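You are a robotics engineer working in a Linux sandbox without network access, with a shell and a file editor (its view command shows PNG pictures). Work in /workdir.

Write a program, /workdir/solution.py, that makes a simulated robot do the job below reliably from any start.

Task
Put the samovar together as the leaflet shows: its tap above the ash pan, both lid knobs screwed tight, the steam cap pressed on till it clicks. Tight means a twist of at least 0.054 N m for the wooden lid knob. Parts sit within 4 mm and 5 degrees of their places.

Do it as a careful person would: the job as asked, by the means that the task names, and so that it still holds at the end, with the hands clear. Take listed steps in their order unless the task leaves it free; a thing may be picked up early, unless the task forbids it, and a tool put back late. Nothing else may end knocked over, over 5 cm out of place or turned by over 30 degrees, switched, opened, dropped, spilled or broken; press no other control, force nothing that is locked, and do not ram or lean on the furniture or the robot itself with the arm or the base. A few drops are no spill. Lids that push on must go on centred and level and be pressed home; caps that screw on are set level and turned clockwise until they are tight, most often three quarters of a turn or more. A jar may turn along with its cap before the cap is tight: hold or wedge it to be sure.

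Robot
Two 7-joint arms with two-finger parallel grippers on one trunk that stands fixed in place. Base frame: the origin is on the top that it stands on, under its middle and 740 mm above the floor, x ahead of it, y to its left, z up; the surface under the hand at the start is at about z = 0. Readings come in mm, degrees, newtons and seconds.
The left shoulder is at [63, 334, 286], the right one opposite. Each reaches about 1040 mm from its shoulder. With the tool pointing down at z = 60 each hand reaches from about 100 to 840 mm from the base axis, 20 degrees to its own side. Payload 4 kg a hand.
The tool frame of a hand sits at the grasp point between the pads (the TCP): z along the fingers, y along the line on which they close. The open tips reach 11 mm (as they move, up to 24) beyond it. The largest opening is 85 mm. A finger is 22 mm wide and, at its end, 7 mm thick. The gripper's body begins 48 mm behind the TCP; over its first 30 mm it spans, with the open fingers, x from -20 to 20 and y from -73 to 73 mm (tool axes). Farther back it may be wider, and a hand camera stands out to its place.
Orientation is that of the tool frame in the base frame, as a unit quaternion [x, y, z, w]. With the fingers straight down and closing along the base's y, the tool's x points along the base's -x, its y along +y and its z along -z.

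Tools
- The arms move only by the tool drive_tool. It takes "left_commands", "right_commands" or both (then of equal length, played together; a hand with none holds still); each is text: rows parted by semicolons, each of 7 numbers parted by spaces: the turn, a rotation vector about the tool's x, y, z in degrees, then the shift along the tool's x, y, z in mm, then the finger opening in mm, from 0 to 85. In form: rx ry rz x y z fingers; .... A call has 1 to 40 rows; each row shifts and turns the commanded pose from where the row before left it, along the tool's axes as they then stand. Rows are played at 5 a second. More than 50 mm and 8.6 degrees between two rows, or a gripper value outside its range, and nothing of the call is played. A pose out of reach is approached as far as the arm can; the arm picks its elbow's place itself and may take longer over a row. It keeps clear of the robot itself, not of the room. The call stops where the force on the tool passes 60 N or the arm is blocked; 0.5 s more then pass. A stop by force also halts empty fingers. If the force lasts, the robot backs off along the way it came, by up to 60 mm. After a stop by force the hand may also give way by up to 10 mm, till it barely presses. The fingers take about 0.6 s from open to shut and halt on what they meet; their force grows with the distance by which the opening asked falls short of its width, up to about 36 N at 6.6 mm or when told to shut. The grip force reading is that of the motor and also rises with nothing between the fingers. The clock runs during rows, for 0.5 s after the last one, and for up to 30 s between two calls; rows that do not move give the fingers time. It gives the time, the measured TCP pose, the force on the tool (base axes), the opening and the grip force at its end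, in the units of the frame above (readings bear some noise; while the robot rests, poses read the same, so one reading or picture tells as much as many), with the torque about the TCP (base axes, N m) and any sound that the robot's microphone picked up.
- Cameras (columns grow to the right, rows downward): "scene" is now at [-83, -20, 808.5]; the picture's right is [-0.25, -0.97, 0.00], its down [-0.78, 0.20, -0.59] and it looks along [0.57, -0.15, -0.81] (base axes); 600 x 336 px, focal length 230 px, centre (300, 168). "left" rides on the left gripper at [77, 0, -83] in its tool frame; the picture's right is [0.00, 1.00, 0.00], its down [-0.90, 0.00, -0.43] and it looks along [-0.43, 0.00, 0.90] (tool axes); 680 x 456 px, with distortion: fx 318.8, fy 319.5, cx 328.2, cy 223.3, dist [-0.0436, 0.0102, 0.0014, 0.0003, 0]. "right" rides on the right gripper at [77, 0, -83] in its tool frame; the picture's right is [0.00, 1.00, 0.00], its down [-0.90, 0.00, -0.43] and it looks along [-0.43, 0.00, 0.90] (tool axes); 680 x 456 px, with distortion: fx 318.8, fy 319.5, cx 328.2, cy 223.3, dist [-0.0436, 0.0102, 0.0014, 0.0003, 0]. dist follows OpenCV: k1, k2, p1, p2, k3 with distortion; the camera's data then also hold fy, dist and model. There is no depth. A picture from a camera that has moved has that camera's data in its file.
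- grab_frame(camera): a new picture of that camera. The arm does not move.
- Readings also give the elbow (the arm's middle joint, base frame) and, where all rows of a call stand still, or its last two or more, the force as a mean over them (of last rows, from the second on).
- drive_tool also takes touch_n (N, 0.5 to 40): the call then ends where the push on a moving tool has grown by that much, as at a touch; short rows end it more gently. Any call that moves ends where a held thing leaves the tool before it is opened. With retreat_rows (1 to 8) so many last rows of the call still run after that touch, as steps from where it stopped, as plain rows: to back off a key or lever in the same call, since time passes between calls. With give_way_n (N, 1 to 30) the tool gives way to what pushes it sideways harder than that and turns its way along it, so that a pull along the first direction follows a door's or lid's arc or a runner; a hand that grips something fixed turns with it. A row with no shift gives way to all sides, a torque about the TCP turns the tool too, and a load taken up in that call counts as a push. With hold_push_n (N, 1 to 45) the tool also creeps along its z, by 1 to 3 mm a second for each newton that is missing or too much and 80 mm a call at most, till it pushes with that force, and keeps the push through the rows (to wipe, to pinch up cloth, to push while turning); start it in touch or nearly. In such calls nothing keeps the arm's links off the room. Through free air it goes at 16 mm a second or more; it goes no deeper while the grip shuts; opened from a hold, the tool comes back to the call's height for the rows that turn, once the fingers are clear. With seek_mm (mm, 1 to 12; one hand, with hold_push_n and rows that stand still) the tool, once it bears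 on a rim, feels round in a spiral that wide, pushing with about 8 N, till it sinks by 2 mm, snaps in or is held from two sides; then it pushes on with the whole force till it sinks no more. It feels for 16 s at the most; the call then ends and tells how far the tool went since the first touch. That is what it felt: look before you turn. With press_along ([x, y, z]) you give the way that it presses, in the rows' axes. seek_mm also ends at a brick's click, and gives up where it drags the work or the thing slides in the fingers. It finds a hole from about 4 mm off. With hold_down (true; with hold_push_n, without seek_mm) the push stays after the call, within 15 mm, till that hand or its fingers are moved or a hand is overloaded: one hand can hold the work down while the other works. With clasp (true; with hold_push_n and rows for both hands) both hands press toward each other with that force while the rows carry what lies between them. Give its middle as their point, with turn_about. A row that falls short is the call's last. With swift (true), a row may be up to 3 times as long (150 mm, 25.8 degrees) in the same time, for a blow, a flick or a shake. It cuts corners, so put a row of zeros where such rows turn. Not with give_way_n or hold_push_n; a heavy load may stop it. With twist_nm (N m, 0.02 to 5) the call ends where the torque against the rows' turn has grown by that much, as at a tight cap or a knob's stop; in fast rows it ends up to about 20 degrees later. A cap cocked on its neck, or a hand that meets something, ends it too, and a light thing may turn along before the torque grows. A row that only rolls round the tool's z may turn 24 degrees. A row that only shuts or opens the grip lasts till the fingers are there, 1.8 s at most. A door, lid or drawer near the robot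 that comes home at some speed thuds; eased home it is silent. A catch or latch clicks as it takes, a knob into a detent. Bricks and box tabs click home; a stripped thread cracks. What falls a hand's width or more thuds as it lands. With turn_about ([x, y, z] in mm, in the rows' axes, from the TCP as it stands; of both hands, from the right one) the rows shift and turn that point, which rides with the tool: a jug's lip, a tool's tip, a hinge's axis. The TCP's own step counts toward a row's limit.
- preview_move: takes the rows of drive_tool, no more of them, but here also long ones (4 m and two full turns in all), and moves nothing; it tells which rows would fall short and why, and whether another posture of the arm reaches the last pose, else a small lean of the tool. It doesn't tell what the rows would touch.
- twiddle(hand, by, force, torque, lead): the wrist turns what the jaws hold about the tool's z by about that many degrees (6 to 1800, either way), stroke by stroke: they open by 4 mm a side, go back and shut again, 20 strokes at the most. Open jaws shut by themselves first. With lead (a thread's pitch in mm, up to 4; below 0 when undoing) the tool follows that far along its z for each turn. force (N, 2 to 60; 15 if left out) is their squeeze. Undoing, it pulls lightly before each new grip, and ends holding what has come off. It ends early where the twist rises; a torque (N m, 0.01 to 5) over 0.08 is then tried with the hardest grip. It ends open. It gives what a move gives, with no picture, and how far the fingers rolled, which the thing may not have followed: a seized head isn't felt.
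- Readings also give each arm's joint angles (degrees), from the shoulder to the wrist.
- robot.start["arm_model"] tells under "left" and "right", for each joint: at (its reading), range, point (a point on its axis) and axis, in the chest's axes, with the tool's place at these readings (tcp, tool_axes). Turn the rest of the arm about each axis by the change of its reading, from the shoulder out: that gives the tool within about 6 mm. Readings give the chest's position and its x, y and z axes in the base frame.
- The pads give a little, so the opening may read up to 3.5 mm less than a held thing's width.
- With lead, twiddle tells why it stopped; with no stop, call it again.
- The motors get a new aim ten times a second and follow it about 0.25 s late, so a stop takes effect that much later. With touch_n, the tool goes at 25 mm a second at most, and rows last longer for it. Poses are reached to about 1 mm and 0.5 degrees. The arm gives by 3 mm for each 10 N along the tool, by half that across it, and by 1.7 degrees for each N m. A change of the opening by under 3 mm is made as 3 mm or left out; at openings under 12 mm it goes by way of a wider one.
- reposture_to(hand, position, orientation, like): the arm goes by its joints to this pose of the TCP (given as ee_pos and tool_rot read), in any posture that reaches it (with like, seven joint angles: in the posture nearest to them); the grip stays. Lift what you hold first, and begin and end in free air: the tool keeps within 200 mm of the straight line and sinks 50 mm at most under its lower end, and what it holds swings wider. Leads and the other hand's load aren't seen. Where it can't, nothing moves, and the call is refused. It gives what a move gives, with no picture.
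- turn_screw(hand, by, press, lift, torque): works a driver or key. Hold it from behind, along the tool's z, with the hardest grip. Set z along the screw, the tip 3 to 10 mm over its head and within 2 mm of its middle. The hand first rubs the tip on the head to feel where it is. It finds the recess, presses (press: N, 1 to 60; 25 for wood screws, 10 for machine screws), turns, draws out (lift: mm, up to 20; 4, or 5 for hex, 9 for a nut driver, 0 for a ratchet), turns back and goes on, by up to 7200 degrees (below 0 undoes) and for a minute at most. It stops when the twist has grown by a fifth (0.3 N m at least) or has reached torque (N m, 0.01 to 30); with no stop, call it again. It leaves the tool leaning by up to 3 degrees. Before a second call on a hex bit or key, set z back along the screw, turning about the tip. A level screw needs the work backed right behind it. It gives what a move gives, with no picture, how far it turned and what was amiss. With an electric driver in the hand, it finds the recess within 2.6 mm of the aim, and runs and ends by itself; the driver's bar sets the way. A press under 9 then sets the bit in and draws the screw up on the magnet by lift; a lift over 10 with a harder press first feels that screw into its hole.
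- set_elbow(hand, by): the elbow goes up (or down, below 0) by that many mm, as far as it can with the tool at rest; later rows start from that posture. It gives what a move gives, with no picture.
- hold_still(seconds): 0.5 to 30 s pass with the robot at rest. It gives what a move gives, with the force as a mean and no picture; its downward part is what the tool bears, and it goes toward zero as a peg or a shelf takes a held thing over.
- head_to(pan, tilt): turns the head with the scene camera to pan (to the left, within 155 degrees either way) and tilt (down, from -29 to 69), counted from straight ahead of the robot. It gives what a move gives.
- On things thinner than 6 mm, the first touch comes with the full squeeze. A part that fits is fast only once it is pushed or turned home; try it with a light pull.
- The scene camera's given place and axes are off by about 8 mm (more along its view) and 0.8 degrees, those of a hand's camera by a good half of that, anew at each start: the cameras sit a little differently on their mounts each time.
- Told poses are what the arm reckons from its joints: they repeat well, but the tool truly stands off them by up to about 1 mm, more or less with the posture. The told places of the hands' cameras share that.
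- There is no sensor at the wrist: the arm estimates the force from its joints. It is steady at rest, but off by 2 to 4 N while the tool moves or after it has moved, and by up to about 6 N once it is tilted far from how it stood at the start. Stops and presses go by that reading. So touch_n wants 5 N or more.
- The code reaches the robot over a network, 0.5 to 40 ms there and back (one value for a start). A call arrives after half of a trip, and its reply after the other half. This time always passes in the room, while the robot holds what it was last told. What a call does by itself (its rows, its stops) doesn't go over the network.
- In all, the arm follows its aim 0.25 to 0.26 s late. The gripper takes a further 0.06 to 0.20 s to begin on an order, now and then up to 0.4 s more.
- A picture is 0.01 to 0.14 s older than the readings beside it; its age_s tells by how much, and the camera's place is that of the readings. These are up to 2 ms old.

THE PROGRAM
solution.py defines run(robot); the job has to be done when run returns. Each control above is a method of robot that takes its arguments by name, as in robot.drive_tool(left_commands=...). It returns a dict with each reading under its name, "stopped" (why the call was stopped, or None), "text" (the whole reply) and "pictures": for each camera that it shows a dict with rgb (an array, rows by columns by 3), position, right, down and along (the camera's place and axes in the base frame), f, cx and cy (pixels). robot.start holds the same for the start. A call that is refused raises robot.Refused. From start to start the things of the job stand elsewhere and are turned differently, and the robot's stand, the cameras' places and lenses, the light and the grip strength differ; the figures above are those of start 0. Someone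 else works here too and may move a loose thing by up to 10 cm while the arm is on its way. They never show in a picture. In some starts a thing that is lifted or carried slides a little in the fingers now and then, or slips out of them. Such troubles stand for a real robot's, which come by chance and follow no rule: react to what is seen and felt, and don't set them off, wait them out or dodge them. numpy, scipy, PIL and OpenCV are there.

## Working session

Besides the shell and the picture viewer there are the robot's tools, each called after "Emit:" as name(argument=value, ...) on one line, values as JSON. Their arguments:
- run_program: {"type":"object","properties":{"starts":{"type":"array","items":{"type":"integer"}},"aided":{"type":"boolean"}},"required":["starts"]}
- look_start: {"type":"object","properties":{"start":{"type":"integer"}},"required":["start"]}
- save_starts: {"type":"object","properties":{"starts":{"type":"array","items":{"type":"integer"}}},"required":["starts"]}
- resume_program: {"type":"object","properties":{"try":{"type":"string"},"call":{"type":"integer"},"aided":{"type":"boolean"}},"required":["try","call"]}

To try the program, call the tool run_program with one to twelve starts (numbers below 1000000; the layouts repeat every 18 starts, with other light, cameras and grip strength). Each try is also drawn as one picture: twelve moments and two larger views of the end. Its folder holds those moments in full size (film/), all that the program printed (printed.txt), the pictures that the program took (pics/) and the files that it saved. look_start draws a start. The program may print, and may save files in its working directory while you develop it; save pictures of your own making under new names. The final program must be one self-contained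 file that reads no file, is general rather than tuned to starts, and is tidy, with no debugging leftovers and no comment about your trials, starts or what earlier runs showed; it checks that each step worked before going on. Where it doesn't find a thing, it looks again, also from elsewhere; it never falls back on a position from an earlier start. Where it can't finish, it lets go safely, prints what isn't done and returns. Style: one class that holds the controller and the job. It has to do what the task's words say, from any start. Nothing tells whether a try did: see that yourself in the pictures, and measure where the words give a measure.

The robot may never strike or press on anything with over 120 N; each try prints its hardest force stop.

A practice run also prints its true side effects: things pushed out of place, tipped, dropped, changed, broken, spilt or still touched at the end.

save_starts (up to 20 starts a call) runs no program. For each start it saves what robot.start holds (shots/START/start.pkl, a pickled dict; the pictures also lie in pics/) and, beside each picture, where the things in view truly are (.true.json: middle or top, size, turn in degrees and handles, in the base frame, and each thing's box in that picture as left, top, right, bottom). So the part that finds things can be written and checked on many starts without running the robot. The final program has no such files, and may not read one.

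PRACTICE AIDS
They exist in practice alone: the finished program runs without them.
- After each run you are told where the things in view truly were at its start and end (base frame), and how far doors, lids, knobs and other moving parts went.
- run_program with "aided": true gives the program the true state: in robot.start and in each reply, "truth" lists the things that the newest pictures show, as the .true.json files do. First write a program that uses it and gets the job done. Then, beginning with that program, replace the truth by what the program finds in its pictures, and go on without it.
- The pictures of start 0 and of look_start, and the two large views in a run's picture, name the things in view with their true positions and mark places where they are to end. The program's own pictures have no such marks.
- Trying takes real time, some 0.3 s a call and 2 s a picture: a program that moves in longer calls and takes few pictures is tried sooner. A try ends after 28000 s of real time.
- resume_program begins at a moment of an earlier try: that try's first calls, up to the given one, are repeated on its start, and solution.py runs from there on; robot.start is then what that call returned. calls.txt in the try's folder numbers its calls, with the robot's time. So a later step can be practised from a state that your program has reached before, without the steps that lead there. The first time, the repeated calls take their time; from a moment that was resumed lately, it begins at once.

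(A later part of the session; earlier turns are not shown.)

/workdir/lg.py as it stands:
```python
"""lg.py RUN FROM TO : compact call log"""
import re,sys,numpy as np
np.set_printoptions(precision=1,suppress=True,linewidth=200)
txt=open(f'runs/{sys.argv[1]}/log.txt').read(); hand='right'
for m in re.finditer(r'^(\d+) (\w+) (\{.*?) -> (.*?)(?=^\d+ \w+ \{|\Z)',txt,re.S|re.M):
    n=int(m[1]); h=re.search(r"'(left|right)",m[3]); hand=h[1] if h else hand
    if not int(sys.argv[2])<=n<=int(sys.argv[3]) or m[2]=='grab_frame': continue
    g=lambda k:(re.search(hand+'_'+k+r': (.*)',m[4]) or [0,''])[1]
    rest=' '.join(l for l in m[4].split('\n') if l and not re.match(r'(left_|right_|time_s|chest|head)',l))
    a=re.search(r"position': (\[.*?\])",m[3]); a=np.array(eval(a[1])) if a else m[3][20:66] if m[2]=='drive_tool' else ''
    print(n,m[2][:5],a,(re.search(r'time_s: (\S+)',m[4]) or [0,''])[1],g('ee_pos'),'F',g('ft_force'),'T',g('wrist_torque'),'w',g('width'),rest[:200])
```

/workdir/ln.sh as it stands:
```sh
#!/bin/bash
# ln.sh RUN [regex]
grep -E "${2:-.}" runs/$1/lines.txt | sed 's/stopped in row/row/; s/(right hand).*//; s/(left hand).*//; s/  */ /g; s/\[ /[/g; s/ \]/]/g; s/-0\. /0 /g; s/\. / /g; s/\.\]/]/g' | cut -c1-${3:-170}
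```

```bash
cd /workdir && cat src/b_models.py src/e_steps.py src/d_arm.py
```

```text
# ---------------------------------------------------------------- the kit
# Each part stands on z = 0 of its own frame; in the finished samovar all frames are turned alike,
# with the tap and the ash pan's front towards -y and the teapot's spout towards -x.

BOARD = 8.0


def foot_shapes():
    ball = [(0, 0), (5, 0), (9, 5), (9, 10), (6, 14), (0, 14)]
    return [block((-61, 61), (-61, 61), (14, 20)), block((-42, 42), (-42, 42), (44, 48)),
            block((-30.5, 30.5), (30, 42), (20, 44), crease=0),
            lathe([(30, 48), (41, 48), (41, 80), (41.8, 81), (41.8, 82.3), (40.5, 83.6), (38.7, 83.6), (37.4, 82.3),
                   (37.4, 62), (30, 62)]),
            *[block((side * 30.5, side * 42), (-42, 42), (20, 44)) for side in (-1, 1)],
            *[lathe(ball, (x, y, 0), crease=0) for x in (-51, 51) for y in (-51, 51)]]


def pan_shapes():
    handle = [(0, 0), (4, 0), (4, 6.5), (7.9, 10.4), (7.9, 18.3), (4, 21.4), (0, 21.4)]
    return [block((-29.2, 29.2), (-22.7, 46), (0, 22), crease=0.1), block((-34.6, 34.6), (-25.4, -22.7), (0, 25.4)),
            lathe(handle, (0, -25.4, 13), (0, -1, 0), crease=0)]


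def grate_shapes():
    slot = [(12.1, -1.9), (30, -1.9), (30, 1.9), (12.1, 1.9)]
    return [lathe([(0, 0), (36.3, 0), (36.3, 4.6), (3.8, 4.6), (3.8, 11), (7, 14), (7, 25.7), (6, 26.7), (0, 26.7)]),
            *[marking(slot, upright((0, 0, 4.6), yaw)) for yaw in range(0, 360, 36)]]


def boiler_shapes():
    shapes = [lathe([(43, 0), (46, 0), (46, 16), (54, 25), (61.5, 40), (64.4, 60), (65, 80), (64, 100), (60.5, 125),
                     (57.5, 125), (61, 100), (62, 70), (58, 42), (46.5, 17), (24.5, 17), (24.5, 29.5), (22, 29.5),
                     (22, 12), (43, 12)]),
              lathe([(0, 24.5), (9.8, 24.5), (9.8, 50), (6.8, 50), (6.8, 28), (0, 28)], (0, -95, 0)),
              *rod((0, -57, 38.4, 4.9), (0, -86, 38.4, 4.9)),
              *rod((0, -104, 36.7, 4), (0, -113.5, 34.8, 4), (0, -116.5, 29.5, 4), (0, -116.5, 12, 3.1))]
    for side in (-1, 1):
        grip = [(0, -15), (5, -15), (6, -9), (6, 9), (5, 15), (0, 15)]
        shapes.append(lathe(grip, (side * 88.7, 0, 105.3), (0, 1, 0), crease=0))
        for y in (-20.4, 20.4):
            shapes += rod((side * 60, y, 99, 2.1), (side * 84, y, 105.3, 2.1), (side * 88.7, 0.8 * y, 105.3, 2.1))
    return shapes


def plug_shapes():
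    key = [(4.8, 28), (13.9, 38), (10, 47.7), (0, 54), (-10, 47.7), (-13.9, 38), (-4.8, 28)]
    return [lathe([(0, 0), (5.9, 0), (5.9, 21.3), (8.4, 21.3), (8.4, 24), (4.1, 24), (4.1, 28), (0, 28)]),
            prism(key, -2.6, 2.6, frame(turn=(90, 0, 0)))]


def lid_shapes():
    return [lathe([(54, 0), (56.5, 0), (56.5, 6), (61.3, 6), (61.3, 9.1), (57, 12.5), (24.8, 12.5), (24.8, 18.6),
                   (21.7, 18.6), (21.7, 9), (54, 9)]),
            lathe([(0, 12), (4.7, 12), (4.7, 19), (0, 19)], (0, 44, 0)),
            *[lathe([(0, 12), (2.6, 12), (2.6, 21), (0, 21)], (x, 0, 0)) for x in (-47, 47)]]


def teapot_shapes():
    return [lathe([(0, 0), (32, 0), (32, 7), (38, 15), (42.5, 25), (44.3, 35), (43.5, 45), (40.2, 51), (36.2, 56),
                   (28, 62.5), (26.5, 65.6), (24.3, 65.6), (24.3, 62), (39, 45), (39, 22), (27, 5), (0, 5)],
                  crease=0.15),
            *rod((36, 0, 52, 4), (61, 0, 54.4, 4), (69, 0, 47.2, 4), (68.7, 0, 32.5, 4), (62.8, 0, 25.3, 4),
                 (40, 0, 21.2, 4)),
            *rod((-41, 0, 26, 7.5), (-56.5, 0, 29.9, 6), (-60.4, 0, 40, 5.2), (-63.5, 0, 51.2, 4.4),
                 (-72.8, 0, 60.2, 3.8))]


def turned(*profile, crease=0.3):
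    return lambda: [lathe(profile, crease=crease)]


SHAPES = {
    'foot': foot_shapes, 'ash pan': pan_shapes, 'grate': grate_shapes, 'boiler': boiler_shapes, 'tap plug': plug_shapes,
    'lid': lid_shapes, 'teapot': teapot_shapes,
    'flue pipe': turned((18.4, 0), (20.9, 0), (20.9, 13), (26, 13), (26, 17), (20.9, 17), (20.9, 149.8),
                        (18.4, 149.8)),
    'steam cap': turned((0, 0), (7.9, 0), (7.9, 13.2), (3.3, 17.3), (0, 17.3), crease=0),
    'knob': turned((0, 0), (7.2, 0), (10.4, 10), (10.4, 21.5), (6.8, 25.6), (0, 25.6), crease=0),
    'crown': turned((22, 0), (24.6, 0), (24.6, 14.4), (38.3, 31), (38.3, 40.7), (35.7, 40.7), (35.7, 33.7),
                    (27, 33.7), (18.5, 14), (22, 14)),
    'strainer': turned((0, 0), (18.5, 0), (21, 3.7), (22.8, 31.7), (26.9, 31.7), (26.9, 40.6), (20.8, 40.6),
                       (18, 3), (0, 3)),
    'teapot lid': turned((0, 0), (18.5, 0), (18.5, 6.3), (26, 6.3), (26, 7.6), (18.8, 12.4), (4.5, 16.5), (4.5, 18.5),
                         (6.7, 21), (6.7, 26.8), (3.8, 29.5), (0, 29.5), crease=0),
}

# How a part comes to rest when it falls over: its spin about its axis and the tilt of that axis,
# with the place along the axis at which it can then be pinched and its width there.
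Rest = namedtuple('Rest', 'spin tilt pinch width')
STANDS = Rest(0, 0, 0, 0)
FALLEN = {'tap plug': [Rest(0, 78, 42, 5.2), Rest(90, 100, 19.5, 16.8)], 'flue pipe': [Rest(0, 92, 110, 41.8)],
          'steam cap': [Rest(0, tilt, 9.5, 15.8) for tilt in (90, 141)],
          'knob': [Rest(0, tilt, 16, 20.8) for tilt in (90, 57, 124)],
          'strainer': [Rest(0, 78, 36.2, 53.8), Rest(0, 180, 15, 44.5)]}


def finger_reach(opening):
    """How far the finger tips stand beyond the TCP."""
    return 24 - 57.2 + np.sqrt(57.2 ** 2 - (opening / 2 - 6) ** 2)


def finger_tips(opening):
    """The outer corners of the fingers' ends, in the tool frame."""
    return list(product((-11, 11), (-opening / 2 - 7, opening / 2 + 7), [finger_reach(opening)]))


def hand_shapes(opening):
    """The gripper with its camera, in the tool frame."""
    side_on = frame(turn=np.ones(3) * 120 / np.sqrt(3))
    tip, pad = finger_reach(opening), opening / 2
    knuckle = (62 + 0.07 * opening, -68 - 0.28 * opening)

    def link(a, b, half_width):
        a, b = np.array(a), np.array(b)
        along = 7 * unit(b - a)
        across = along[::-1] * [-1, 1]
        corners = [a - along - across, b + along - across, b + along + across, a - along + across]
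        return prism(corners, -half_width, half_width, side_on)

    shapes = [prism([(-43, -80), (43, -80), (22, -48), (-22, -48)], -20, 20, side_on),
              lathe([(0, -160), (43, -160), (43, -90), (25, -80), (0, -80)]),
              block((-56, -35), (-22, 22), (-128, -80)), block((40, 84), (-15, 15), (-128, -104)),
              prism([(-45, -30), (45, -30), (45, -3), (-45, -3)], -18, 18,
                    frame((77, 0, -83), (0, -25.5, 0)) @ side_on)]
    for side in (-1, 1):
        shapes += [block((-11, 11), (side * pad, side * (pad + 7)), (tip - 38, tip)),
                   block((-8.5, 8.5), (side * (pad + 7), side * (pad + 13.5)), (tip - 45, tip - 6)),
                   link((side * (pad + 9), tip - 46), (side * (pad + 26), tip - 52), 13.5),
                   link((side * 13, -84), (side * (pad + 9), tip - 47), 19),
                   link((side * (pad + 26), tip - 52), (side * knuckle[0], knuckle[1]), 13.5)]
    return shapes


@lru_cache(maxsize=None)
def body_of(kind):
    return solid(SHAPES[kind]())


@lru_cache(maxsize=None)
def marks_of(kind):
    """What tells a round part's yaw: all of it but its turned main shape; None if it has no such marks."""
    return solid(SHAPES[kind]()[1:]) if kind in ('grate', 'boiler', 'lid', 'teapot') else None


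@lru_cache(maxsize=None)
def resting(kind, rest):
    """The pose in which a part stands, or lies tipped towards +x, on z = 0 at the origin."""
    if rest == STANDS:
        return np.eye(4)
    pose = turned_by(frame(turn=(0, rest.tilt, 0)), rest.spin)
    points = carry(pose, body_of(kind).rows[:, :3])
    low, high = points.min(0), points.max(0)
    return moved(pose, -np.r_[(low + high)[:2] / 2, low[2]])


def rests_of(kind):
    return [STANDS, *FALLEN.get(kind, [])]


def rest_at(kind, pose):
    """The way of resting that a pose is nearest to."""
    return max(rests_of(kind), key=lambda rest: resting(kind, rest)[2, :3] @ pose[2, :3])


def floor_under(kind, pose):
    """The level of the table or board on which a part rests, or over which it is."""
    return min(carry(pose, body_of(kind).rows[:, :3])[:, 2].min(), BOARD)


@lru_cache(maxsize=6)
def hand_body(opening):
    return solid(hand_shapes(opening))


# ---------------------------------------------------------------- the leaflet's steps

ALL_ROUND = tuple(range(0, 360, 30))
TENTHS = tuple(range(0, 360, 36))
HALVES = (0, 180)


def step(name, base, seat, depth, grips, alike=(0,), **more):
    """A part's seat on its base, how deep it goes in, its grips, and the turns that leave it looking alike.

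    It may also have a way in other than downward, a height at which it rests proud until it is fastened, a choice of
    spins at its seat, a firmer push, less slack to slide in the fingers, less way left at which it may be let go,
    and other grips by which it is turned once it sits.
    """
    usual = dict(kind=name, way=-UP, proud=0.0, spins=alike, push=5, slack=16, short=depth / 2, turning=grips)
    return Record(name=name, base=base, seat=np.array(seat), depth=depth, grips=grips, alike=alike, **{**usual, **more})


def varied(record, **changes):
    return Record(**{**vars(record), **changes})


def pinches(at, width, bite, yaws=(0,), leans=(0, -10, 10, -20, 20), roll=0, spare=14, about=(0,), cost=0):
    """Grips as tool poses in the part's frame, with the finger tips a bite beyond the point that they pinch.

    A part that is held by its middle is a little nearer to the camera's side than its outline suggests.
    """
    return [Record(pose=upright((0, 0, 0), turn) @ pointing_down(at, yaw, lean, roll if yaw < 180 else -roll)
                   @ frame(UP * (bite - finger_reach(width))), width=width, cost=cost + abs(lean) / 4,
                   pinch=frame(UP * (finger_reach(width) - bite), (0, -lean, 0)),
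                   bias=frame((0 if any(at[:2]) else 0.7, 0, 0)),
                   opening=min(width + spare, 85), release=min(width + spare - 6, 85))
            for turn in about for yaw in yaws for lean in leans]


STEPS = [
    step('ash pan', 'foot', (0, -19.3, 20), 69, way=np.array([0.0, 1.0, 0.0]),
         grips=[*pinches((0, -41, 13), 15.8, 7, [90], (-10, -15, -20)),
                *pinches((0, -41, 13), 15.8, 7, [270], (10, 15, 20))], slack=10, short=3.3),
    step('grate', 'foot', (0, 0, 62.5), 21.5, pinches((0, 0, 20), 14, 12), TENTHS),
    step('boiler', 'foot', (0, 0, 72.3), 12, pinches((0, 60.6, 115), 3, 20, HALVES, (0, -10, 10), roll=8, spare=28,
                                                     about=(0, 45, 135, 180, 225, 315)),
         short=4, turning=pinches((0, -120, 28), 7.6, 8, [90], (-10, -20), spare=20)),
    step('tap plug', 'boiler', (0, -95, 28.7), 21.3, pinches((0, 0, 38), 27.8, 7, [90]), HALVES),
    step('flue pipe', 'boiler', (0, 0, 19.7), 13, pinches((0, 0, 138), 41.8, 13), ALL_ROUND),
    step('lid', 'boiler', (0, 0, 118), 43, pinches((0, 0, 16), 49.6, 2.5, range(45, 360, 90), [0]), slack=4,
         short=3.3),
    step('steam cap', 'lid', (0, 44, 12.5), 7, pinches((0, 0, 9), 15.8, 5), ALL_ROUND,
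         proud=2.2, spins=(90, 270), push=12, slack=9, short=2.4),
    *[step(side + ' knob', 'lid', (x, 0, 12.5), 9, pinches((0, 0, 16), 20.8, 8, leans=[0]), ALL_ROUND,
           kind='knob', proud=4.2, spins=HALVES, push=12, slack=12, short=2.4)
      for side, x in (('left', -47), ('right', 47))],
    step('crown', 'flue pipe', (0, 0, 135.8), 14, pinches((0, 0, 36), 76.6, 9), ALL_ROUND),
    step('teapot', 'crown', (0, 0, 33.7), 7,
         grips=[*pinches((55.5, 0, 35), 8, 14, [0], (0, -10, 10)), *pinches((55.5, 0, 35), 8, 14, [180], [0], cost=8)]),
    step('strainer', 'teapot', (0, 0, 34.3), 31.7, pinches((0, 0, 37), 53.8, 4), ALL_ROUND),
    step('teapot lid', 'strainer', (0, 0, 34.3), 6.3, pinches((0, 0, 24), 13.4, 5.5), ALL_ROUND, slack=8),
]


def salvage(step, rest, spins):
    """The step with grips for a fallen part: across its axis, leaning towards its top, or, if it is squat, anyhow."""
    lying, grips = resting(step.kind, rest), []
    points = carry(lying, body_of(step.kind).rows[:, :3])
    ways = [(carry(lying, UP * rest.pinch), rest.width, yaw, lean * side, 0)
            for lean in (-15, 0, 15, 30, 40, 50, 60) for yaw, side in ((0, 1), (180, -1))]
    if np.ptp(points[:, 0]) < 35:
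        for yaw, lean, aside in product(range(0, 360, 30), (0, -25, 25), (0, -6, 6)):
            axes = upright((0, 0, 0), yaw)[:3, :3].T
            ways.append((UP * points[:, 2].max() / 2 + axes[0] * aside, np.ptp(points @ axes[1]), yaw, lean,
                         2 + abs(aside) / 2 + 8 * (yaw % 90 > 0)))
    for at, width, yaw, lean, cost in ways:
        grip = pinches(at, width, 6, [yaw], [lean], spare=12, cost=cost)[0]
        pose = raised(grip.pose, max(0, 1.5 - carry(grip.pose, finger_tips(width))[:, 2].min()))
        grips.append(varied(grip, pose=inverse(lying) @ pose, bias=np.eye(4)))
    return varied(step, grips=grips, spins=spins, alike=ALL_ROUND if rest.tilt == 180 else (0,))


def hover_height(step, grip):
    """How far above its grip the hand is well clear of the part, or has lifted it clear."""
    return max(body_of(step.kind).rows[:, 2].max() + 45 - grip.pose[2, 3], 12 - step.depth * step.way[2])


# ---------------------------------------------------------------- the arms

HANDS = ('right', 'left')
SHOULDER = {'left': np.array([60, 330, 285.8]), 'right': np.array([60, -330, 285.8])}
SENSE = {'left': np.array([-1, 1, 1, 1, 1, 1, 1]), 'right': np.array([1, 1, -1, 1, -1, 1, -1])}
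LOWEST = np.array([-175, -126, -175, 2, -175, -117, -175])
HIGHEST = np.array([175, 126, 175, 145, 175, 117, 175])
UPPER_ARM, FOREARM, WRIST_TO_TCP = 420.8, 314.4, 309.5
CAMERA = np.array([77.0, 0.0, -83.0])


def pointing_down(at, yaw, lean=0.0, roll=0.0):
    """A tool pose with the fingers down, leant about their closing line and rolled across it."""
    return upright(at, yaw) @ frame(turn=(roll, 0, 0)) @ frame(turn=(0, 180 + lean, 0))


def heading_of(pose):
    """The yaw of a tool that points down."""
    return np.degrees(np.arctan2(-pose[0, 1], pose[1, 1]))


def joint_angles(hand, pose):
    """The angles that reach the pose with the elbow high, and their least distance from a limit."""
    shoulder, wrist = SHOULDER[hand], carry(pose, -WRIST_TO_TCP * UP)
    span = np.linalg.norm(wrist - shoulder)
    if not 200 < span < UPPER_ARM + FOREARM - 4:
        return None, -1.0
    line = (wrist - shoulder) / span
    along = (UPPER_ARM ** 2 - FOREARM ** 2 + span ** 2) / (2 * span)
    upward, swing = unit(UP - line * line[2]), np.radians(np.arange(-40, 41, 5))[:, None]
    outward = np.cos(swing) * upward + np.sin(swing) * np.cross(line, upward)
    upper = unit(along * line + np.sqrt(UPPER_ARM ** 2 - along ** 2) * outward)
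    back = upper[:, :2] @ line[:2] < 0
    first = np.c_[np.arctan2(upper[:, 1], upper[:, 0]) + np.pi * back, np.arccos(upper[:, 2]) * (1 - 2 * back)]
    turn = Rotation.from_euler('ZY', first)
    lower = turn.inv().apply(unit(wrist - shoulder - UPPER_ARM * upper))
    second = np.c_[np.arctan2(lower[:, 1], lower[:, 0]), np.arccos(lower[:, 2])]
    rest = (turn * Rotation.from_euler('ZY', second)).inv().as_matrix() @ (pose[:3, :3] * [-1, -1, 1])
    third = np.c_[np.arctan2(rest[:, 1, 2], rest[:, 0, 2]), np.arccos(np.clip(rest[:, 2, 2], -1, 1)),
                  np.arctan2(rest[:, 2, 1], -rest[:, 2, 0])]
    angles = wrap(np.degrees(np.c_[first, second, third]) * SENSE[hand])
    margins = np.minimum(angles - LOWEST, HIGHEST - angles).min(1)
    best = np.argmax(np.minimum(margins, 15) - np.degrees(np.abs(swing[:, 0])) / 10)
    return angles[best], margins[best]


def arm_at(hand, angles):
    """The tool's pose at these angles, and points along the middle of the arm's links."""
    angles = np.asarray(angles, float) * SENSE[hand]
    pose, joints = frame(SHOULDER[hand]), [SHOULDER[hand]]
    for turns, length in zip(np.split(angles, [2, 4]), (UPPER_ARM, FOREARM, WRIST_TO_TCP)):
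        pose[:3, :3] = pose[:3, :3] @ Rotation.from_euler('ZYZ'[:len(turns)], turns, degrees=True).as_matrix()
        pose[:3, 3] += pose[:3, 2] * length
        joints.append(pose[:3, 3].copy())
    joints[-1] = carry(pose, -170 * UP)
    return pose @ upright((0, 0, 0), 180), np.vstack([spaced(a, b, 40) for a, b in zip(joints, joints[1:])])


def looking_at(point, distance, yaw, lean):
    """The tool pose that shows the point in the open part of the hand camera's picture."""
    pose = pointing_down((0, 0, 0), yaw, lean)
    sight = np.array([-np.sin(np.radians(17.5)), 0, np.cos(np.radians(17.5))])
    return moved(pose, point - carry(pose, CAMERA + distance * sight))


def higher_postures(hand, angles):
    """The posture and ever higher ones: straight up while that is in reach, then drawn back at the shoulder."""
    postures = [np.array(angles)]
    for _ in range(6):
        higher, margin = joint_angles(hand, raised(arm_at(hand, postures[-1])[0], 60))
        if margin < 3 or np.abs(higher - postures[-1]).max() > 45:
            higher = np.clip(postures[-1] + [0, -7, 0, 0, 0, 7, 0], LOWEST + 2, HIGHEST - 2)
        postures.append(higher)
    return [tuple(posture.tolist()) for posture in postures]


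def postures_between(start, end):
    return np.linspace(start, end, int(np.abs(np.subtract(start, end)) @ [4, 4, 3, 3, 2, 2, 1] / 6) + 2)


def wrist_first_or_last(start, end):
    """Stops between two postures that leave a long turn of the last joint to a quicker move of its own."""
    change = np.subtract(end, start)
    spare = np.sign(change[6]) * (abs(change[6]) - np.abs(change[:6]).max())
    if spare * np.sign(change[6]) < 30:
        return [[]]
    return [[(*start[:6], start[6] + spare)], [(*end[:6], end[6] - spare)], []]
```

```bash
cd /workdir && for s in 150 151 158; do echo == $s; ./ln.sh 025_start$s 'KNOB|STROKE|AGAIN' 130 | sed 's/\[[-0-9. ]*\] \[[-0-9. ]*\] *\(STOP\)\?$/\1/' ; done
```

```text
== 150
142 KNOB ('tw', 90, 15, 0.1) L-1 B-1 K-24 [478.0, -200.0, 219.0] [473.0, -153.0, 201.0]
145 STROKE t242 ['90.0'] L-1 B-1 K-113 [479.0, -200.0, 219.0] [474.0, -153.0, 201.0] 
148 STROKE t252 ['90.0'] L-2 B-1 K158 [478.0, -200.0, 219.0] [474.0, -153.0, 201.0] 
151 STROKE t263 ['90.0'] L-2 B-1 K68 [478.0, -200.0, 219.0] [474.0, -153.0, 201.0] 
154 STROKE t273 ['90.0'] L-2 B-1 K-22 [478.0, -200.0, 219.0] [474.0, -153.0, 201.0] 
157 STROKE t284 ['90.0'] L-3 B-1 K-111 [478.0, -201.0, 218.0] [475.0, -154.0, 201.0] 
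160 STROKE t294 ['90.0'] L-3 B-1 K159 [478.0, -200.0, 218.0] [474.0, -153.0, 201.0] 
163 STROKE t304 ['90.0'] L-3 B-1 K69 [478.0, -200.0, 218.0] [474.0, -153.0, 201.0] 
166 STROKE t315 ['90.0'] L-2 B-1 K-21 [479.0, -200.0, 218.0] [475.0, -153.0, 201.0] 
169 STROKE t325 ['90.0'] L-2 B-1 K-112 [478.0, -201.0, 218.0] [474.0, -154.0, 201.0] 
172 STROKE t335 ['90.0'] L-2 B-1 K158 [479.0, -201.0, 217.0] [475.0, -154.0, 201.0] 
175 STROKE t346 ['90.0'] L-2 B-1 K68 [478.0, -201.0, 217.0] [474.0, -154.0, 201.0] 
178 STROKE t356 ['90.0'] L-2 B-1 K-21 [479.0, -201.0, 217.0] [475.0, -154.0, 201.0] 
181 STROKE t366 ['90.0'] L-3 B-1 K-110 [478.0, -201.0, 217.0] [474.0, -154.0, 201.0] 
184 STROKE t377 ['90.0'] L-2 B-1 K159 [479.0, -200.0, 217.0] [475.0, -153.0, 201.0] 
187 STROKE t387 ['90.0'] L-3 B-1 K70 [478.0, -200.0, 216.0] [475.0, -153.0, 201.0] 
190 STROKE t398 ['90.0'] L-4 B-1 K-19 [478.0, -200.0, 216.0] [475.0, -153.0, 201.0] 
193 STROKE t412 ['2.0'] L-5 B-3 K-25 [477.0, -199.0, 216.0] [475.0, -152.0, 201.0] STOP
196 STROKE t424 ['2.0'] L-6 B-3 K-25 [476.0, -198.0, 216.0] [475.0, -151.0, 201.0] STOP
223 KNOB ('tw', 90, 15, 0.1) L-6 B-3 K28 [475.0, -106.0, 219.0] [475.0, -153.0, 201.0]
226 STROKE t463 ['90.0'] L-7 B-3 K-62 [475.0, -106.0, 219.0] [475.0, -153.0, 201.0] 
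229 STROKE t474 ['90.0'] L-7 B-3 K-152 [476.0, -106.0, 219.0] [475.0, -153.0, 201.0] 
232 STROKE t484 ['90.0'] L-7 B-3 K118 [474.0, -106.0, 219.0] [475.0, -153.0, 201.0] 
235 STROKE t494 ['90.0'] L-8 B-3 K29 [476.0, -106.0, 219.0] [475.0, -153.0, 201.0] 
238 STROKE t505 ['90.0'] L-8 B-2 K-60 [475.0, -106.0, 218.0] [474.0, -153.0, 201.0] 
241 STROKE t515 ['90.0'] L-8 B-2 K-151 [475.0, -107.0, 218.0] [474.0, -154.0, 201.0] 
244 STROKE t525 ['90.0'] L-8 B-2 K119 [475.0, -107.0, 218.0] [474.0, -154.0, 201.0] 
247 STROKE t535 ['90.0'] L-8 B-2 K30 [475.0, -106.0, 218.0] [474.0, -153.0, 201.0] 
250 STROKE t546 ['90.0'] L-9 B-2 K-59 [476.0, -107.0, 218.0] [474.0, -153.0, 201.0] 
253 STROKE t556 ['90.0'] L-8 B-1 K-150 [474.0, -106.0, 217.0] [473.0, -153.0, 201.0] 
256 STROKE t566 ['90.0'] L-10 B-2 K121 [476.0, -106.0, 217.0] [474.0, -153.0, 201.0] 
259 STROKE t576 ['90.0'] L-8 B-1 K30 [474.0, -106.0, 217.0] [472.0, -153.0, 201.0] 
262 STROKE t587 ['90.0'] L-10 B-1 K-58 [476.0, -106.0, 217.0] [473.0, -153.0, 201.0] 
265 STROKE t597 ['90.0'] L-10 B-1 K-148 [475.0, -106.0, 217.0] [473.0, -153.0, 201.0] 
268 STROKE t608 ['90.0'] L-9 B-1 K121 [474.0, -106.0, 216.0] [472.0, -153.0, 201.0] 
271 STROKE t624 ['90.0'] L-10 B-1 K33 [475.0, -106.0, 216.0] [473.0, -153.0, 201.0] 
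274 STROKE t637 ['2.0'] L-12 B-1 K28 [477.0, -106.0, 216.0] [473.0, -153.0, 201.0] STOP
277 STROKE t648 ['3.0'] L-12 B-1 K29 [477.0, -107.0, 216.0] [473.0, -153.0, 201.0] STOP
== 151
160 KNOB ('tw', 60, 6, 0.075) L0 B0 K-28 [472.0, -256.0, 219.0] [473.0, -209.0, 201.0]
163 STROKE t263 ['60.0'] L0 B0 K-88 [472.0, -255.0, 219.0] [474.0, -208.0, 201.0] 
166 STROKE t272 ['60.0'] L0 B0 K-148 [472.0, -255.0, 219.0] [474.0, -208.0, 201.0] 
169 STROKE t280 ['60.0'] L0 B0 K151 [472.0, -256.0, 219.0] [474.0, -209.0, 201.0] 
172 STROKE t289 ['60.0'] L-1 B0 K91 [472.0, -256.0, 219.0] [474.0, -209.0, 201.0] 
175 STROKE t298 ['60.0'] L-1 B0 K32 [472.0, -256.0, 219.0] [474.0, -209.0, 201.0] 
178 STROKE t306 ['60.0'] L-1 B0 K-28 [472.0, -255.0, 219.0] [474.0, -208.0, 201.0] 
181 STROKE t315 ['60.0'] L0 B0 K-90 [472.0, -255.0, 218.0] [474.0, -208.0, 201.0] 
184 STROKE t323 ['60.0'] L-1 B0 K-148 [472.0, -256.0, 218.0] [474.0, -209.0, 201.0] 
187 STROKE t332 ['60.0'] L-1 B0 K152 [472.0, -255.0, 218.0] [474.0, -208.0, 201.0] 
190 STROKE t341 ['60.0'] L-1 B0 K90 [472.0, -256.0, 218.0] [474.0, -209.0, 201.0] 
193 STROKE t349 ['60.0'] L-1 B0 K30 [471.0, -256.0, 218.0] [474.0, -209.0, 201.0] 
196 STROKE t358 ['60.0'] L0 B0 K-31 [472.0, -256.0, 218.0] [474.0, -209.0, 201.0] 
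199 STROKE t366 ['60.0'] L0 B0 K-91 [472.0, -256.0, 218.0] [474.0, -209.0, 201.0] 
202 STROKE t375 ['60.0'] L0 B0 K-144 [472.0, -256.0, 217.0] [474.0, -209.0, 201.0] 
205 STROKE t384 ['60.0'] L0 B0 K156 [472.0, -256.0, 217.0] [474.0, -209.0, 201.0] 
208 STROKE t392 ['60.0'] L-1 B0 K96 [471.0, -256.0, 217.0] [474.0, -209.0, 201.0] 
211 STROKE t401 ['60.0'] L-1 B0 K36 [471.0, -255.0, 217.0] [473.0, -208.0, 201.0] 
214 STROKE t410 ['60.0'] L0 B0 K-25 [473.0, -255.0, 217.0] [474.0, -208.0, 201.0] 
217 STROKE t418 ['60.0'] L-1 B0 K-84 [472.0, -255.0, 217.0] [474.0, -208.0, 201.0] 
220 STROKE t427 ['60.0'] L0 B0 K-145 [473.0, -255.0, 217.0] [474.0, -209.0, 201.0] 
223 STROKE t435 ['60.0'] L-1 B0 K156 [472.0, -256.0, 217.0] [474.0, -209.0, 201.0] 
226 STROKE t444 ['60.0'] L-1 B0 K96 [472.0, -256.0, 216.0] [474.0, -209.0, 201.0] 
229 STROKE t453 ['60.0'] L-1 B0 K36 [472.0, -256.0, 216.0] [474.0, -209.0, 201.0] 
232 STROKE t468 ['42.0'] L1 B0 K-26 [471.0, -255.0, 216.0] [472.0, -208.0, 201.0] STOP
235 STROKE t480 ['2.0'] L-1 B0 K-28 [471.0, -255.0, 216.0] [473.0, -208.0, 201.0] STOP
286 KNOB ('tw', 60, 6, 0.075) L-1 B0 K-24 [475.0, -162.0, 219.0] [473.0, -209.0, 201.0]
289 STROKE t564 ['60.0'] L-2 B0 K-84 [476.0, -162.0, 219.0] [473.0, -209.0, 201.0] 
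292 STROKE t572 ['60.0'] L-2 B0 K-143 [476.0, -162.0, 219.0] [473.0, -209.0, 201.0] 
295 STROKE t581 ['60.0'] L-1 B0 K157 [475.0, -162.0, 219.0] [472.0, -209.0, 201.0] 
298 STROKE t590 ['60.0'] L-1 B0 K97 [475.0, -162.0, 219.0] [473.0, -209.0, 201.0] 
301 STROKE t598 ['60.0'] L-2 B0 K37 [476.0, -162.0, 219.0] [473.0, -209.0, 201.0] 
304 STROKE t607 ['60.0'] L-2 B0 K-23 [476.0, -162.0, 219.0] [473.0, -209.0, 201.0] 
307 STROKE t615 ['60.0'] L-1 B0 K-84 [475.0, -162.0, 218.0] [473.0, -209.0, 201.0] 
310 STROKE t624 ['60.0'] L-1 B0 K-144 [475.0, -162.0, 218.0] [472.0, -209.0, 201.0] 
313 STROKE t632 ['60.0'] L-3 B0 K158 [476.0, -161.0, 218.0] [473.0, -208.0, 201.0] 
316 STROKE t641 ['60.0'] L-2 B0 K97 [476.0, -162.0, 218.0] [473.0, -209.0, 201.0] 
319 STROKE t649 ['60.0'] L-1 B0 K37 [475.0, -162.0, 218.0] [472.0, -209.0, 201.0] 
322 STROKE t658 ['60.0'] L-2 B0 K-23 [476.0, -162.0, 218.0] [472.0, -208.0, 201.0] 
325 STROKE t667 ['60.0'] L-2 B0 K-83 [476.0, -162.0, 218.0] [472.0, -208.0, 201.0] 
328 STROKE t675 ['60.0'] L-2 B0 K-143 [475.0, -162.0, 217.0] [472.0, -209.0, 201.0] 
331 STROKE t684 ['60.0'] L-2 B0 K157 [475.0, -162.0, 217.0] [472.0, -209.0, 201.0] 
334 STROKE t692 ['60.0'] L-2 B0 K97 [475.0, -162.0, 217.0] [472.0, -209.0, 201.0] 
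337 STROKE t701 ['60.0'] L-2 B0 K37 [476.0, -161.0, 217.0] [472.0, -208.0, 201.0] 
340 STROKE t710 ['60.0'] L-2 B0 K-23 [475.0, -162.0, 217.0] [472.0, -208.0, 201.0] 
343 STROKE t718 ['60.0'] L-2 B0 K-83 [475.0, -162.0, 217.0] [472.0, -208.0, 201.0] 
346 STROKE t727 ['60.0'] L-2 B0 K-143 [476.0, -162.0, 217.0] [472.0, -208.0, 201.0] 
349 STROKE t736 ['60.0'] L-2 B0 K158 [475.0, -162.0, 217.0] [472.0, -209.0, 201.0] 
352 STROKE t744 ['60.0'] L-3 B0 K99 [476.0, -162.0, 216.0] [472.0, -209.0, 201.0] 
355 STROKE t753 ['60.0'] L-2 B0 K38 [475.0, -162.0, 216.0] [472.0, -209.0, 201.0] 
358 STROKE t769 ['48.0'] L0 B0 K-19 [475.0, -162.0, 216.0] [474.0, -209.0, 201.0] STOP
361 STROKE t781 ['2.0'] L-3 B-1 K-23 [476.0, -162.0, 216.0] [472.0, -209.0, 201.0] STOP
== 158
150 KNOB ('man', 90, 8, 0.08) L1 B1 K-69 [491.0, -246.0, 219.0] [496.0, -199.0, 201.0]
155 STROKE t246 19 F[-1.3 0.9 -0.1] T-0.03 row 3 
160 STROKE t250 16 F[-0.5 0.5 0.3] T-0.01 row 3 
187 KNOB ('man', 90, 8, 0.08) L-1 B1 K24 [503.0, -153.0, 219.0] [496.0, -199.0, 201.0]
192 STROKE t288 90 F[1.5 0.3 0.4] T-0.06 L0 B1 K-67 [502.0, -152.0, 219.0] [496.0, -199.0, 201.0] 
197 STROKE t293 6 F[-1 -1.3 -0.1] T-0.02 row 2 
202 STROKE t297 7 F[-0.2 -2 0.6] T-0.07 row 3 
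207 AGAIN ('man', 120, 15, 0.08) L-1 B1 K25 [503.0, -152.0, 219.0] [497.0, -199.0, 201.0]
212 STROKE t310 120 F[-0.7 -2.9 0.8] T-0.04 L-1 B1 K-94 [502.0, -152.0, 219.0] [496.0, -199.0, 201.0] 
217 STROKE t318 107 F[-0.2 -1.7 0.3] T0.11 row 8 
222 STROKE t324 7 F[-1.8 -1.1 1.2] T0.06 row 2 
227 AGAIN ('tw', 60, 15, 0.075) L-2 B0 K-159 [503.0, -152.0, 219.0] [496.0, -199.0, 201.0]
230 STROKE t338 ['60.0'] L-2 B0 K131 [503.0, -152.0, 219.0] [495.0, -198.0, 201.0] 
233 STROKE t347 ['60.0'] L-2 B0 K71 [502.0, -153.0, 219.0] [495.0, -199.0, 201.0] 
236 STROKE t355 ['60.0'] L-2 B0 K10 [503.0, -152.0, 219.0] [495.0, -199.0, 201.0] 
239 STROKE t364 ['60.0'] L-2 B0 K-51 [503.0, -152.0, 218.0] [495.0, -199.0, 201.0] 
242 STROKE t372 ['60.0'] L-2 B0 K-111 [503.0, -152.0, 218.0] [495.0, -199.0, 201.0] 
245 STROKE t381 ['60.0'] L-2 B0 K-172 [502.0, -152.0, 218.0] [495.0, -198.0, 201.0] 
248 STROKE t389 ['60.0'] L-2 B0 K129 [503.0, -152.0, 218.0] [496.0, -198.0, 201.0] 
251 STROKE t398 ['60.0'] L-2 B0 K69 [503.0, -152.0, 218.0] [496.0, -198.0, 201.0] 
254 STROKE t406 ['60.0'] L-2 B0 K9 [503.0, -152.0, 218.0] [495.0, -199.0, 201.0] 
257 STROKE t415 ['60.0'] L-2 B0 K-51 [502.0, -152.0, 218.0] [495.0, -198.0, 201.0] 
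260 STROKE t423 ['60.0'] L-2 B0 K-112 [503.0, -152.0, 218.0] [496.0, -198.0, 201.0] 
263 STROKE t432 ['60.0'] L-1 B0 K-174 [502.0, -152.0, 217.0] [495.0, -198.0, 201.0] 
266 STROKE t440 ['60.0'] L-2 B0 K129 [503.0, -152.0, 217.0] [496.0, -198.0, 201.0] 
269 STROKE t449 ['60.0'] L-2 B0 K68 [503.0, -152.0, 217.0] [495.0, -199.0, 201.0] 
272 STROKE t457 ['60.0'] L-2 B0 K6 [503.0, -152.0, 217.0] [495.0, -198.0, 201.0] 
275 STROKE t466 ['60.0'] L-2 B0 K-51 [502.0, -153.0, 217.0] [495.0, -199.0, 201.0] 
278 STROKE t474 ['60.0'] L-2 B0 K-112 [503.0, -152.0, 217.0] [495.0, -198.0, 201.0] 
281 STROKE t483 ['60.0'] L-2 B0 K-173 [503.0, -152.0, 217.0] [495.0, -198.0, 201.0] 
284 STROKE t491 ['60.0'] L-1 B0 K128 [502.0, -152.0, 216.0] [496.0, -198.0, 201.0] 
287 STROKE t500 ['60.0'] L-1 B0 K68 [502.0, -152.0, 216.0] [495.0, -199.0, 201.0] 
290 STROKE t509 ['60.0'] L-2 B0 K7 [502.0, -152.0, 216.0] [495.0, -199.0, 201.0] 
293 STROKE t523 ['11.0'] L-1 B0 K-15 [503.0, -153.0, 216.0] [497.0, -199.0, 201.0] STOP
296 STROKE t535 ['2.0'] L-5 B-3 K-20 [505.0, -155.0, 216.0] [495.0, -201.0, 201.0] STOP
301 AGAIN ('man', 60, 5, 0.08) L-2 B-3 K42 [504.0, -153.0, 216.0] [496.0, -200.0, 201.0]
306 STROKE t548 53 F[-0.9 1.3 0.1] T-0.01 row 12 
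311 STROKE t554 23 F[-0.3 -0.9 -0.2] T-0.04 row 6 
316 AGAIN ('tw', 90, 15, 0.1) L-3 B-3 K61 [504.0, -153.0, 216.0] [496.0, -199.0, 201.0]
319 STROKE t575 ['63.0'] L-4 B-4 K-19 [504.0, -154.0, 216.0] [495.0, -200.0, 201.0] STOP
322 STROKE t589 ['3.0'] L-8 B-5 K-20 [507.0, -155.0, 216.0] [494.0, -201.0, 201.0] STOP
```

```bash
cd /workdir && for s in 136 137; do echo == $s; ./ln.sh 025_start$s 'KNOB|STOP|AGAIN|row' 130 | sed 's/\[[-0-9. ]*\] \[[-0-9. ]*\] *\(STOP\)\?$/\1/' ; done; echo; ./ln.sh 025_start137 'STROKE' 130 | awk '{print $5,$6}' | tr '\n' ';'; echo; grep -n -i "twiddle" runs/025_start151/log.txt | tail -5 | cut -c1-300; python lg.py 025_start151 357 361 | cut -c1-600 | head -40
```

```text
== 136
153 KNOB ('man', 120, 15, 0.08) L1 B0 K-68 [485.0, -259.0, 219.0] [485.0, -212.0, 201.0]
158 STROKE t289 14 F[0.1 0.2 1.2] T0.01 row 2 
168 STROKE t301 6 F[1.1 -1.2 1.8] T0.01 row 2 
173 STROKE t305 11 F[0.4 0.6 1.3] T0.06 row 2 
200 KNOB ('man', 120, 15, 0.08) L0 B1 K-68 [485.0, -163.0, 219.0] [485.0, -210.0, 201.0]
205 STROKE t344 24 F[1.5 -1 -0.2] T-0.12 row 3 
225 STROKE t374 49 F[0.7 -1.4 0.6] T-0.09 row 5 
230 STROKE t379 27 F[0.2 -1.4 0.3] T-0.15 row 3 
235 AGAIN ('tw', 60, 15, 0.075) L-1 B0 K-131 [486.0, -164.0, 218.0] [485.0, -211.0, 201.0]
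289 STROKE t546 ['21.0'] L-1 B0 K-65 [486.0, -164.0, 216.0] [485.0, -211.0, 201.0] STOP
292 STROKE t559 ['2.0'] L-2 B0 K-69 [487.0, -165.0, 216.0] [485.0, -212.0, 201.0] STOP
297 AGAIN ('man', 60, 5, 0.08) L-1 B0 K-8 [486.0, -163.0, 216.0] [485.0, -210.0, 201.0]
302 STROKE t572 59 F[0.1 0.4 0.1] T0.05 row 12 
307 STROKE t578 4 F[0.4 -0.6 0.1] T-0.15 row 3 
== 137
147 KNOB ('tw', 60, 15, 0.075) L2 B0 K-24 [515.0, -233.0, 219.0] [516.0, -186.0, 201.0]
222 STROKE t460 ['2.0'] L3 B1 K-14 [515.0, -232.0, 216.0] [516.0, -185.0, 201.0] STOP
225 STROKE t472 ['9.0'] L3 B1 K-18 [515.0, -232.0, 216.0] [516.0, -185.0, 201.0] STOP
253 KNOB ('tw', 90, 15, 0.1) L3 B1 K20 [517.0, -139.0, 219.0] [516.0, -186.0, 201.0]
301 STROKE t677 ['63.0'] L-1 B0 K21 [519.0, -139.0, 216.0] [515.0, -186.0, 201.0] STOP
304 STROKE t691 ['2.0'] L-2 B-2 K20 [519.0, -141.0, 216.0] [514.0, -188.0, 201.0] STOP

L1 B0;L1 B0;L1 B0;L0 B0;L1 B0;L0 B0;L2 B0;L1 B0;L1 B1;L1 B1;L0 B1;L0 B1;L0 B1;L1 B1;L0 B1;L0 B1;L0 B1;L0 B1;L-1 B1;L0 B1;L0 B1;L0 B1;L-1 B1;L0 B1;L3 B1;L3 B1;L4 B1;L3 B1;L3 B1;L3 B1;L3 B1;L3 B1;L2 B1;L2 B1;L2 B1;L3 B1;L3 B1;L2 B1;L2 B1;L2 B1;L2 B1;L-1 B0;L-2 B-2;
5284:348 twiddle {'hand': 'left', 'by': 60, 'force': 6, 'torque': 0.075, 'lead': 1.0} -> time_s: 735.6
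5330:351 twiddle {'hand': 'left', 'by': 60, 'force': 6, 'torque': 0.075, 'lead': 1.0} -> time_s: 744.5
5376:354 twiddle {'hand': 'left', 'by': 60, 'force': 6, 'torque': 0.075, 'lead': 1.0} -> time_s: 753.1
5422:357 twiddle {'hand': 'left', 'by': 60, 'force': 6, 'torque': 0.075, 'lead': 1.0} -> time_s: 769.0
5469:360 twiddle {'hand': 'left', 'by': 60, 'force': 6, 'torque': 0.075, 'lead': 1.0} -> time_s: 781.3
357 twidd  769.0 [475.4, -162.0, 233.5] F [-3.5, -1.2, 0.0] T [-0.08, -0.71, -0.25] w 31.6 fingers rolled: 48.0 strokes: 2 stopped: the twist at the wrist rose to the torque asked for
359 drive 0.059 -0.097 -7.892 -0.130 -0.043 -0.111 29.00 770.3 [475.0, -161.7, 234.3] F [-1.4, -2.2, 0.2] T [0.2, -0.26, -0.07] w 28.8 left joints allow a turn about the tool's z of: [180.0, -200.0]
360 twidd  781.3 [475.9, -161.7, 234.0] F [-0.5, -0.5, 0.8] T [-0.12, -0.15, 0.03] w 32.0 fingers rolled: 2.0 strokes: 2 stopped: the twist at the wrist rose to the torque asked for
```

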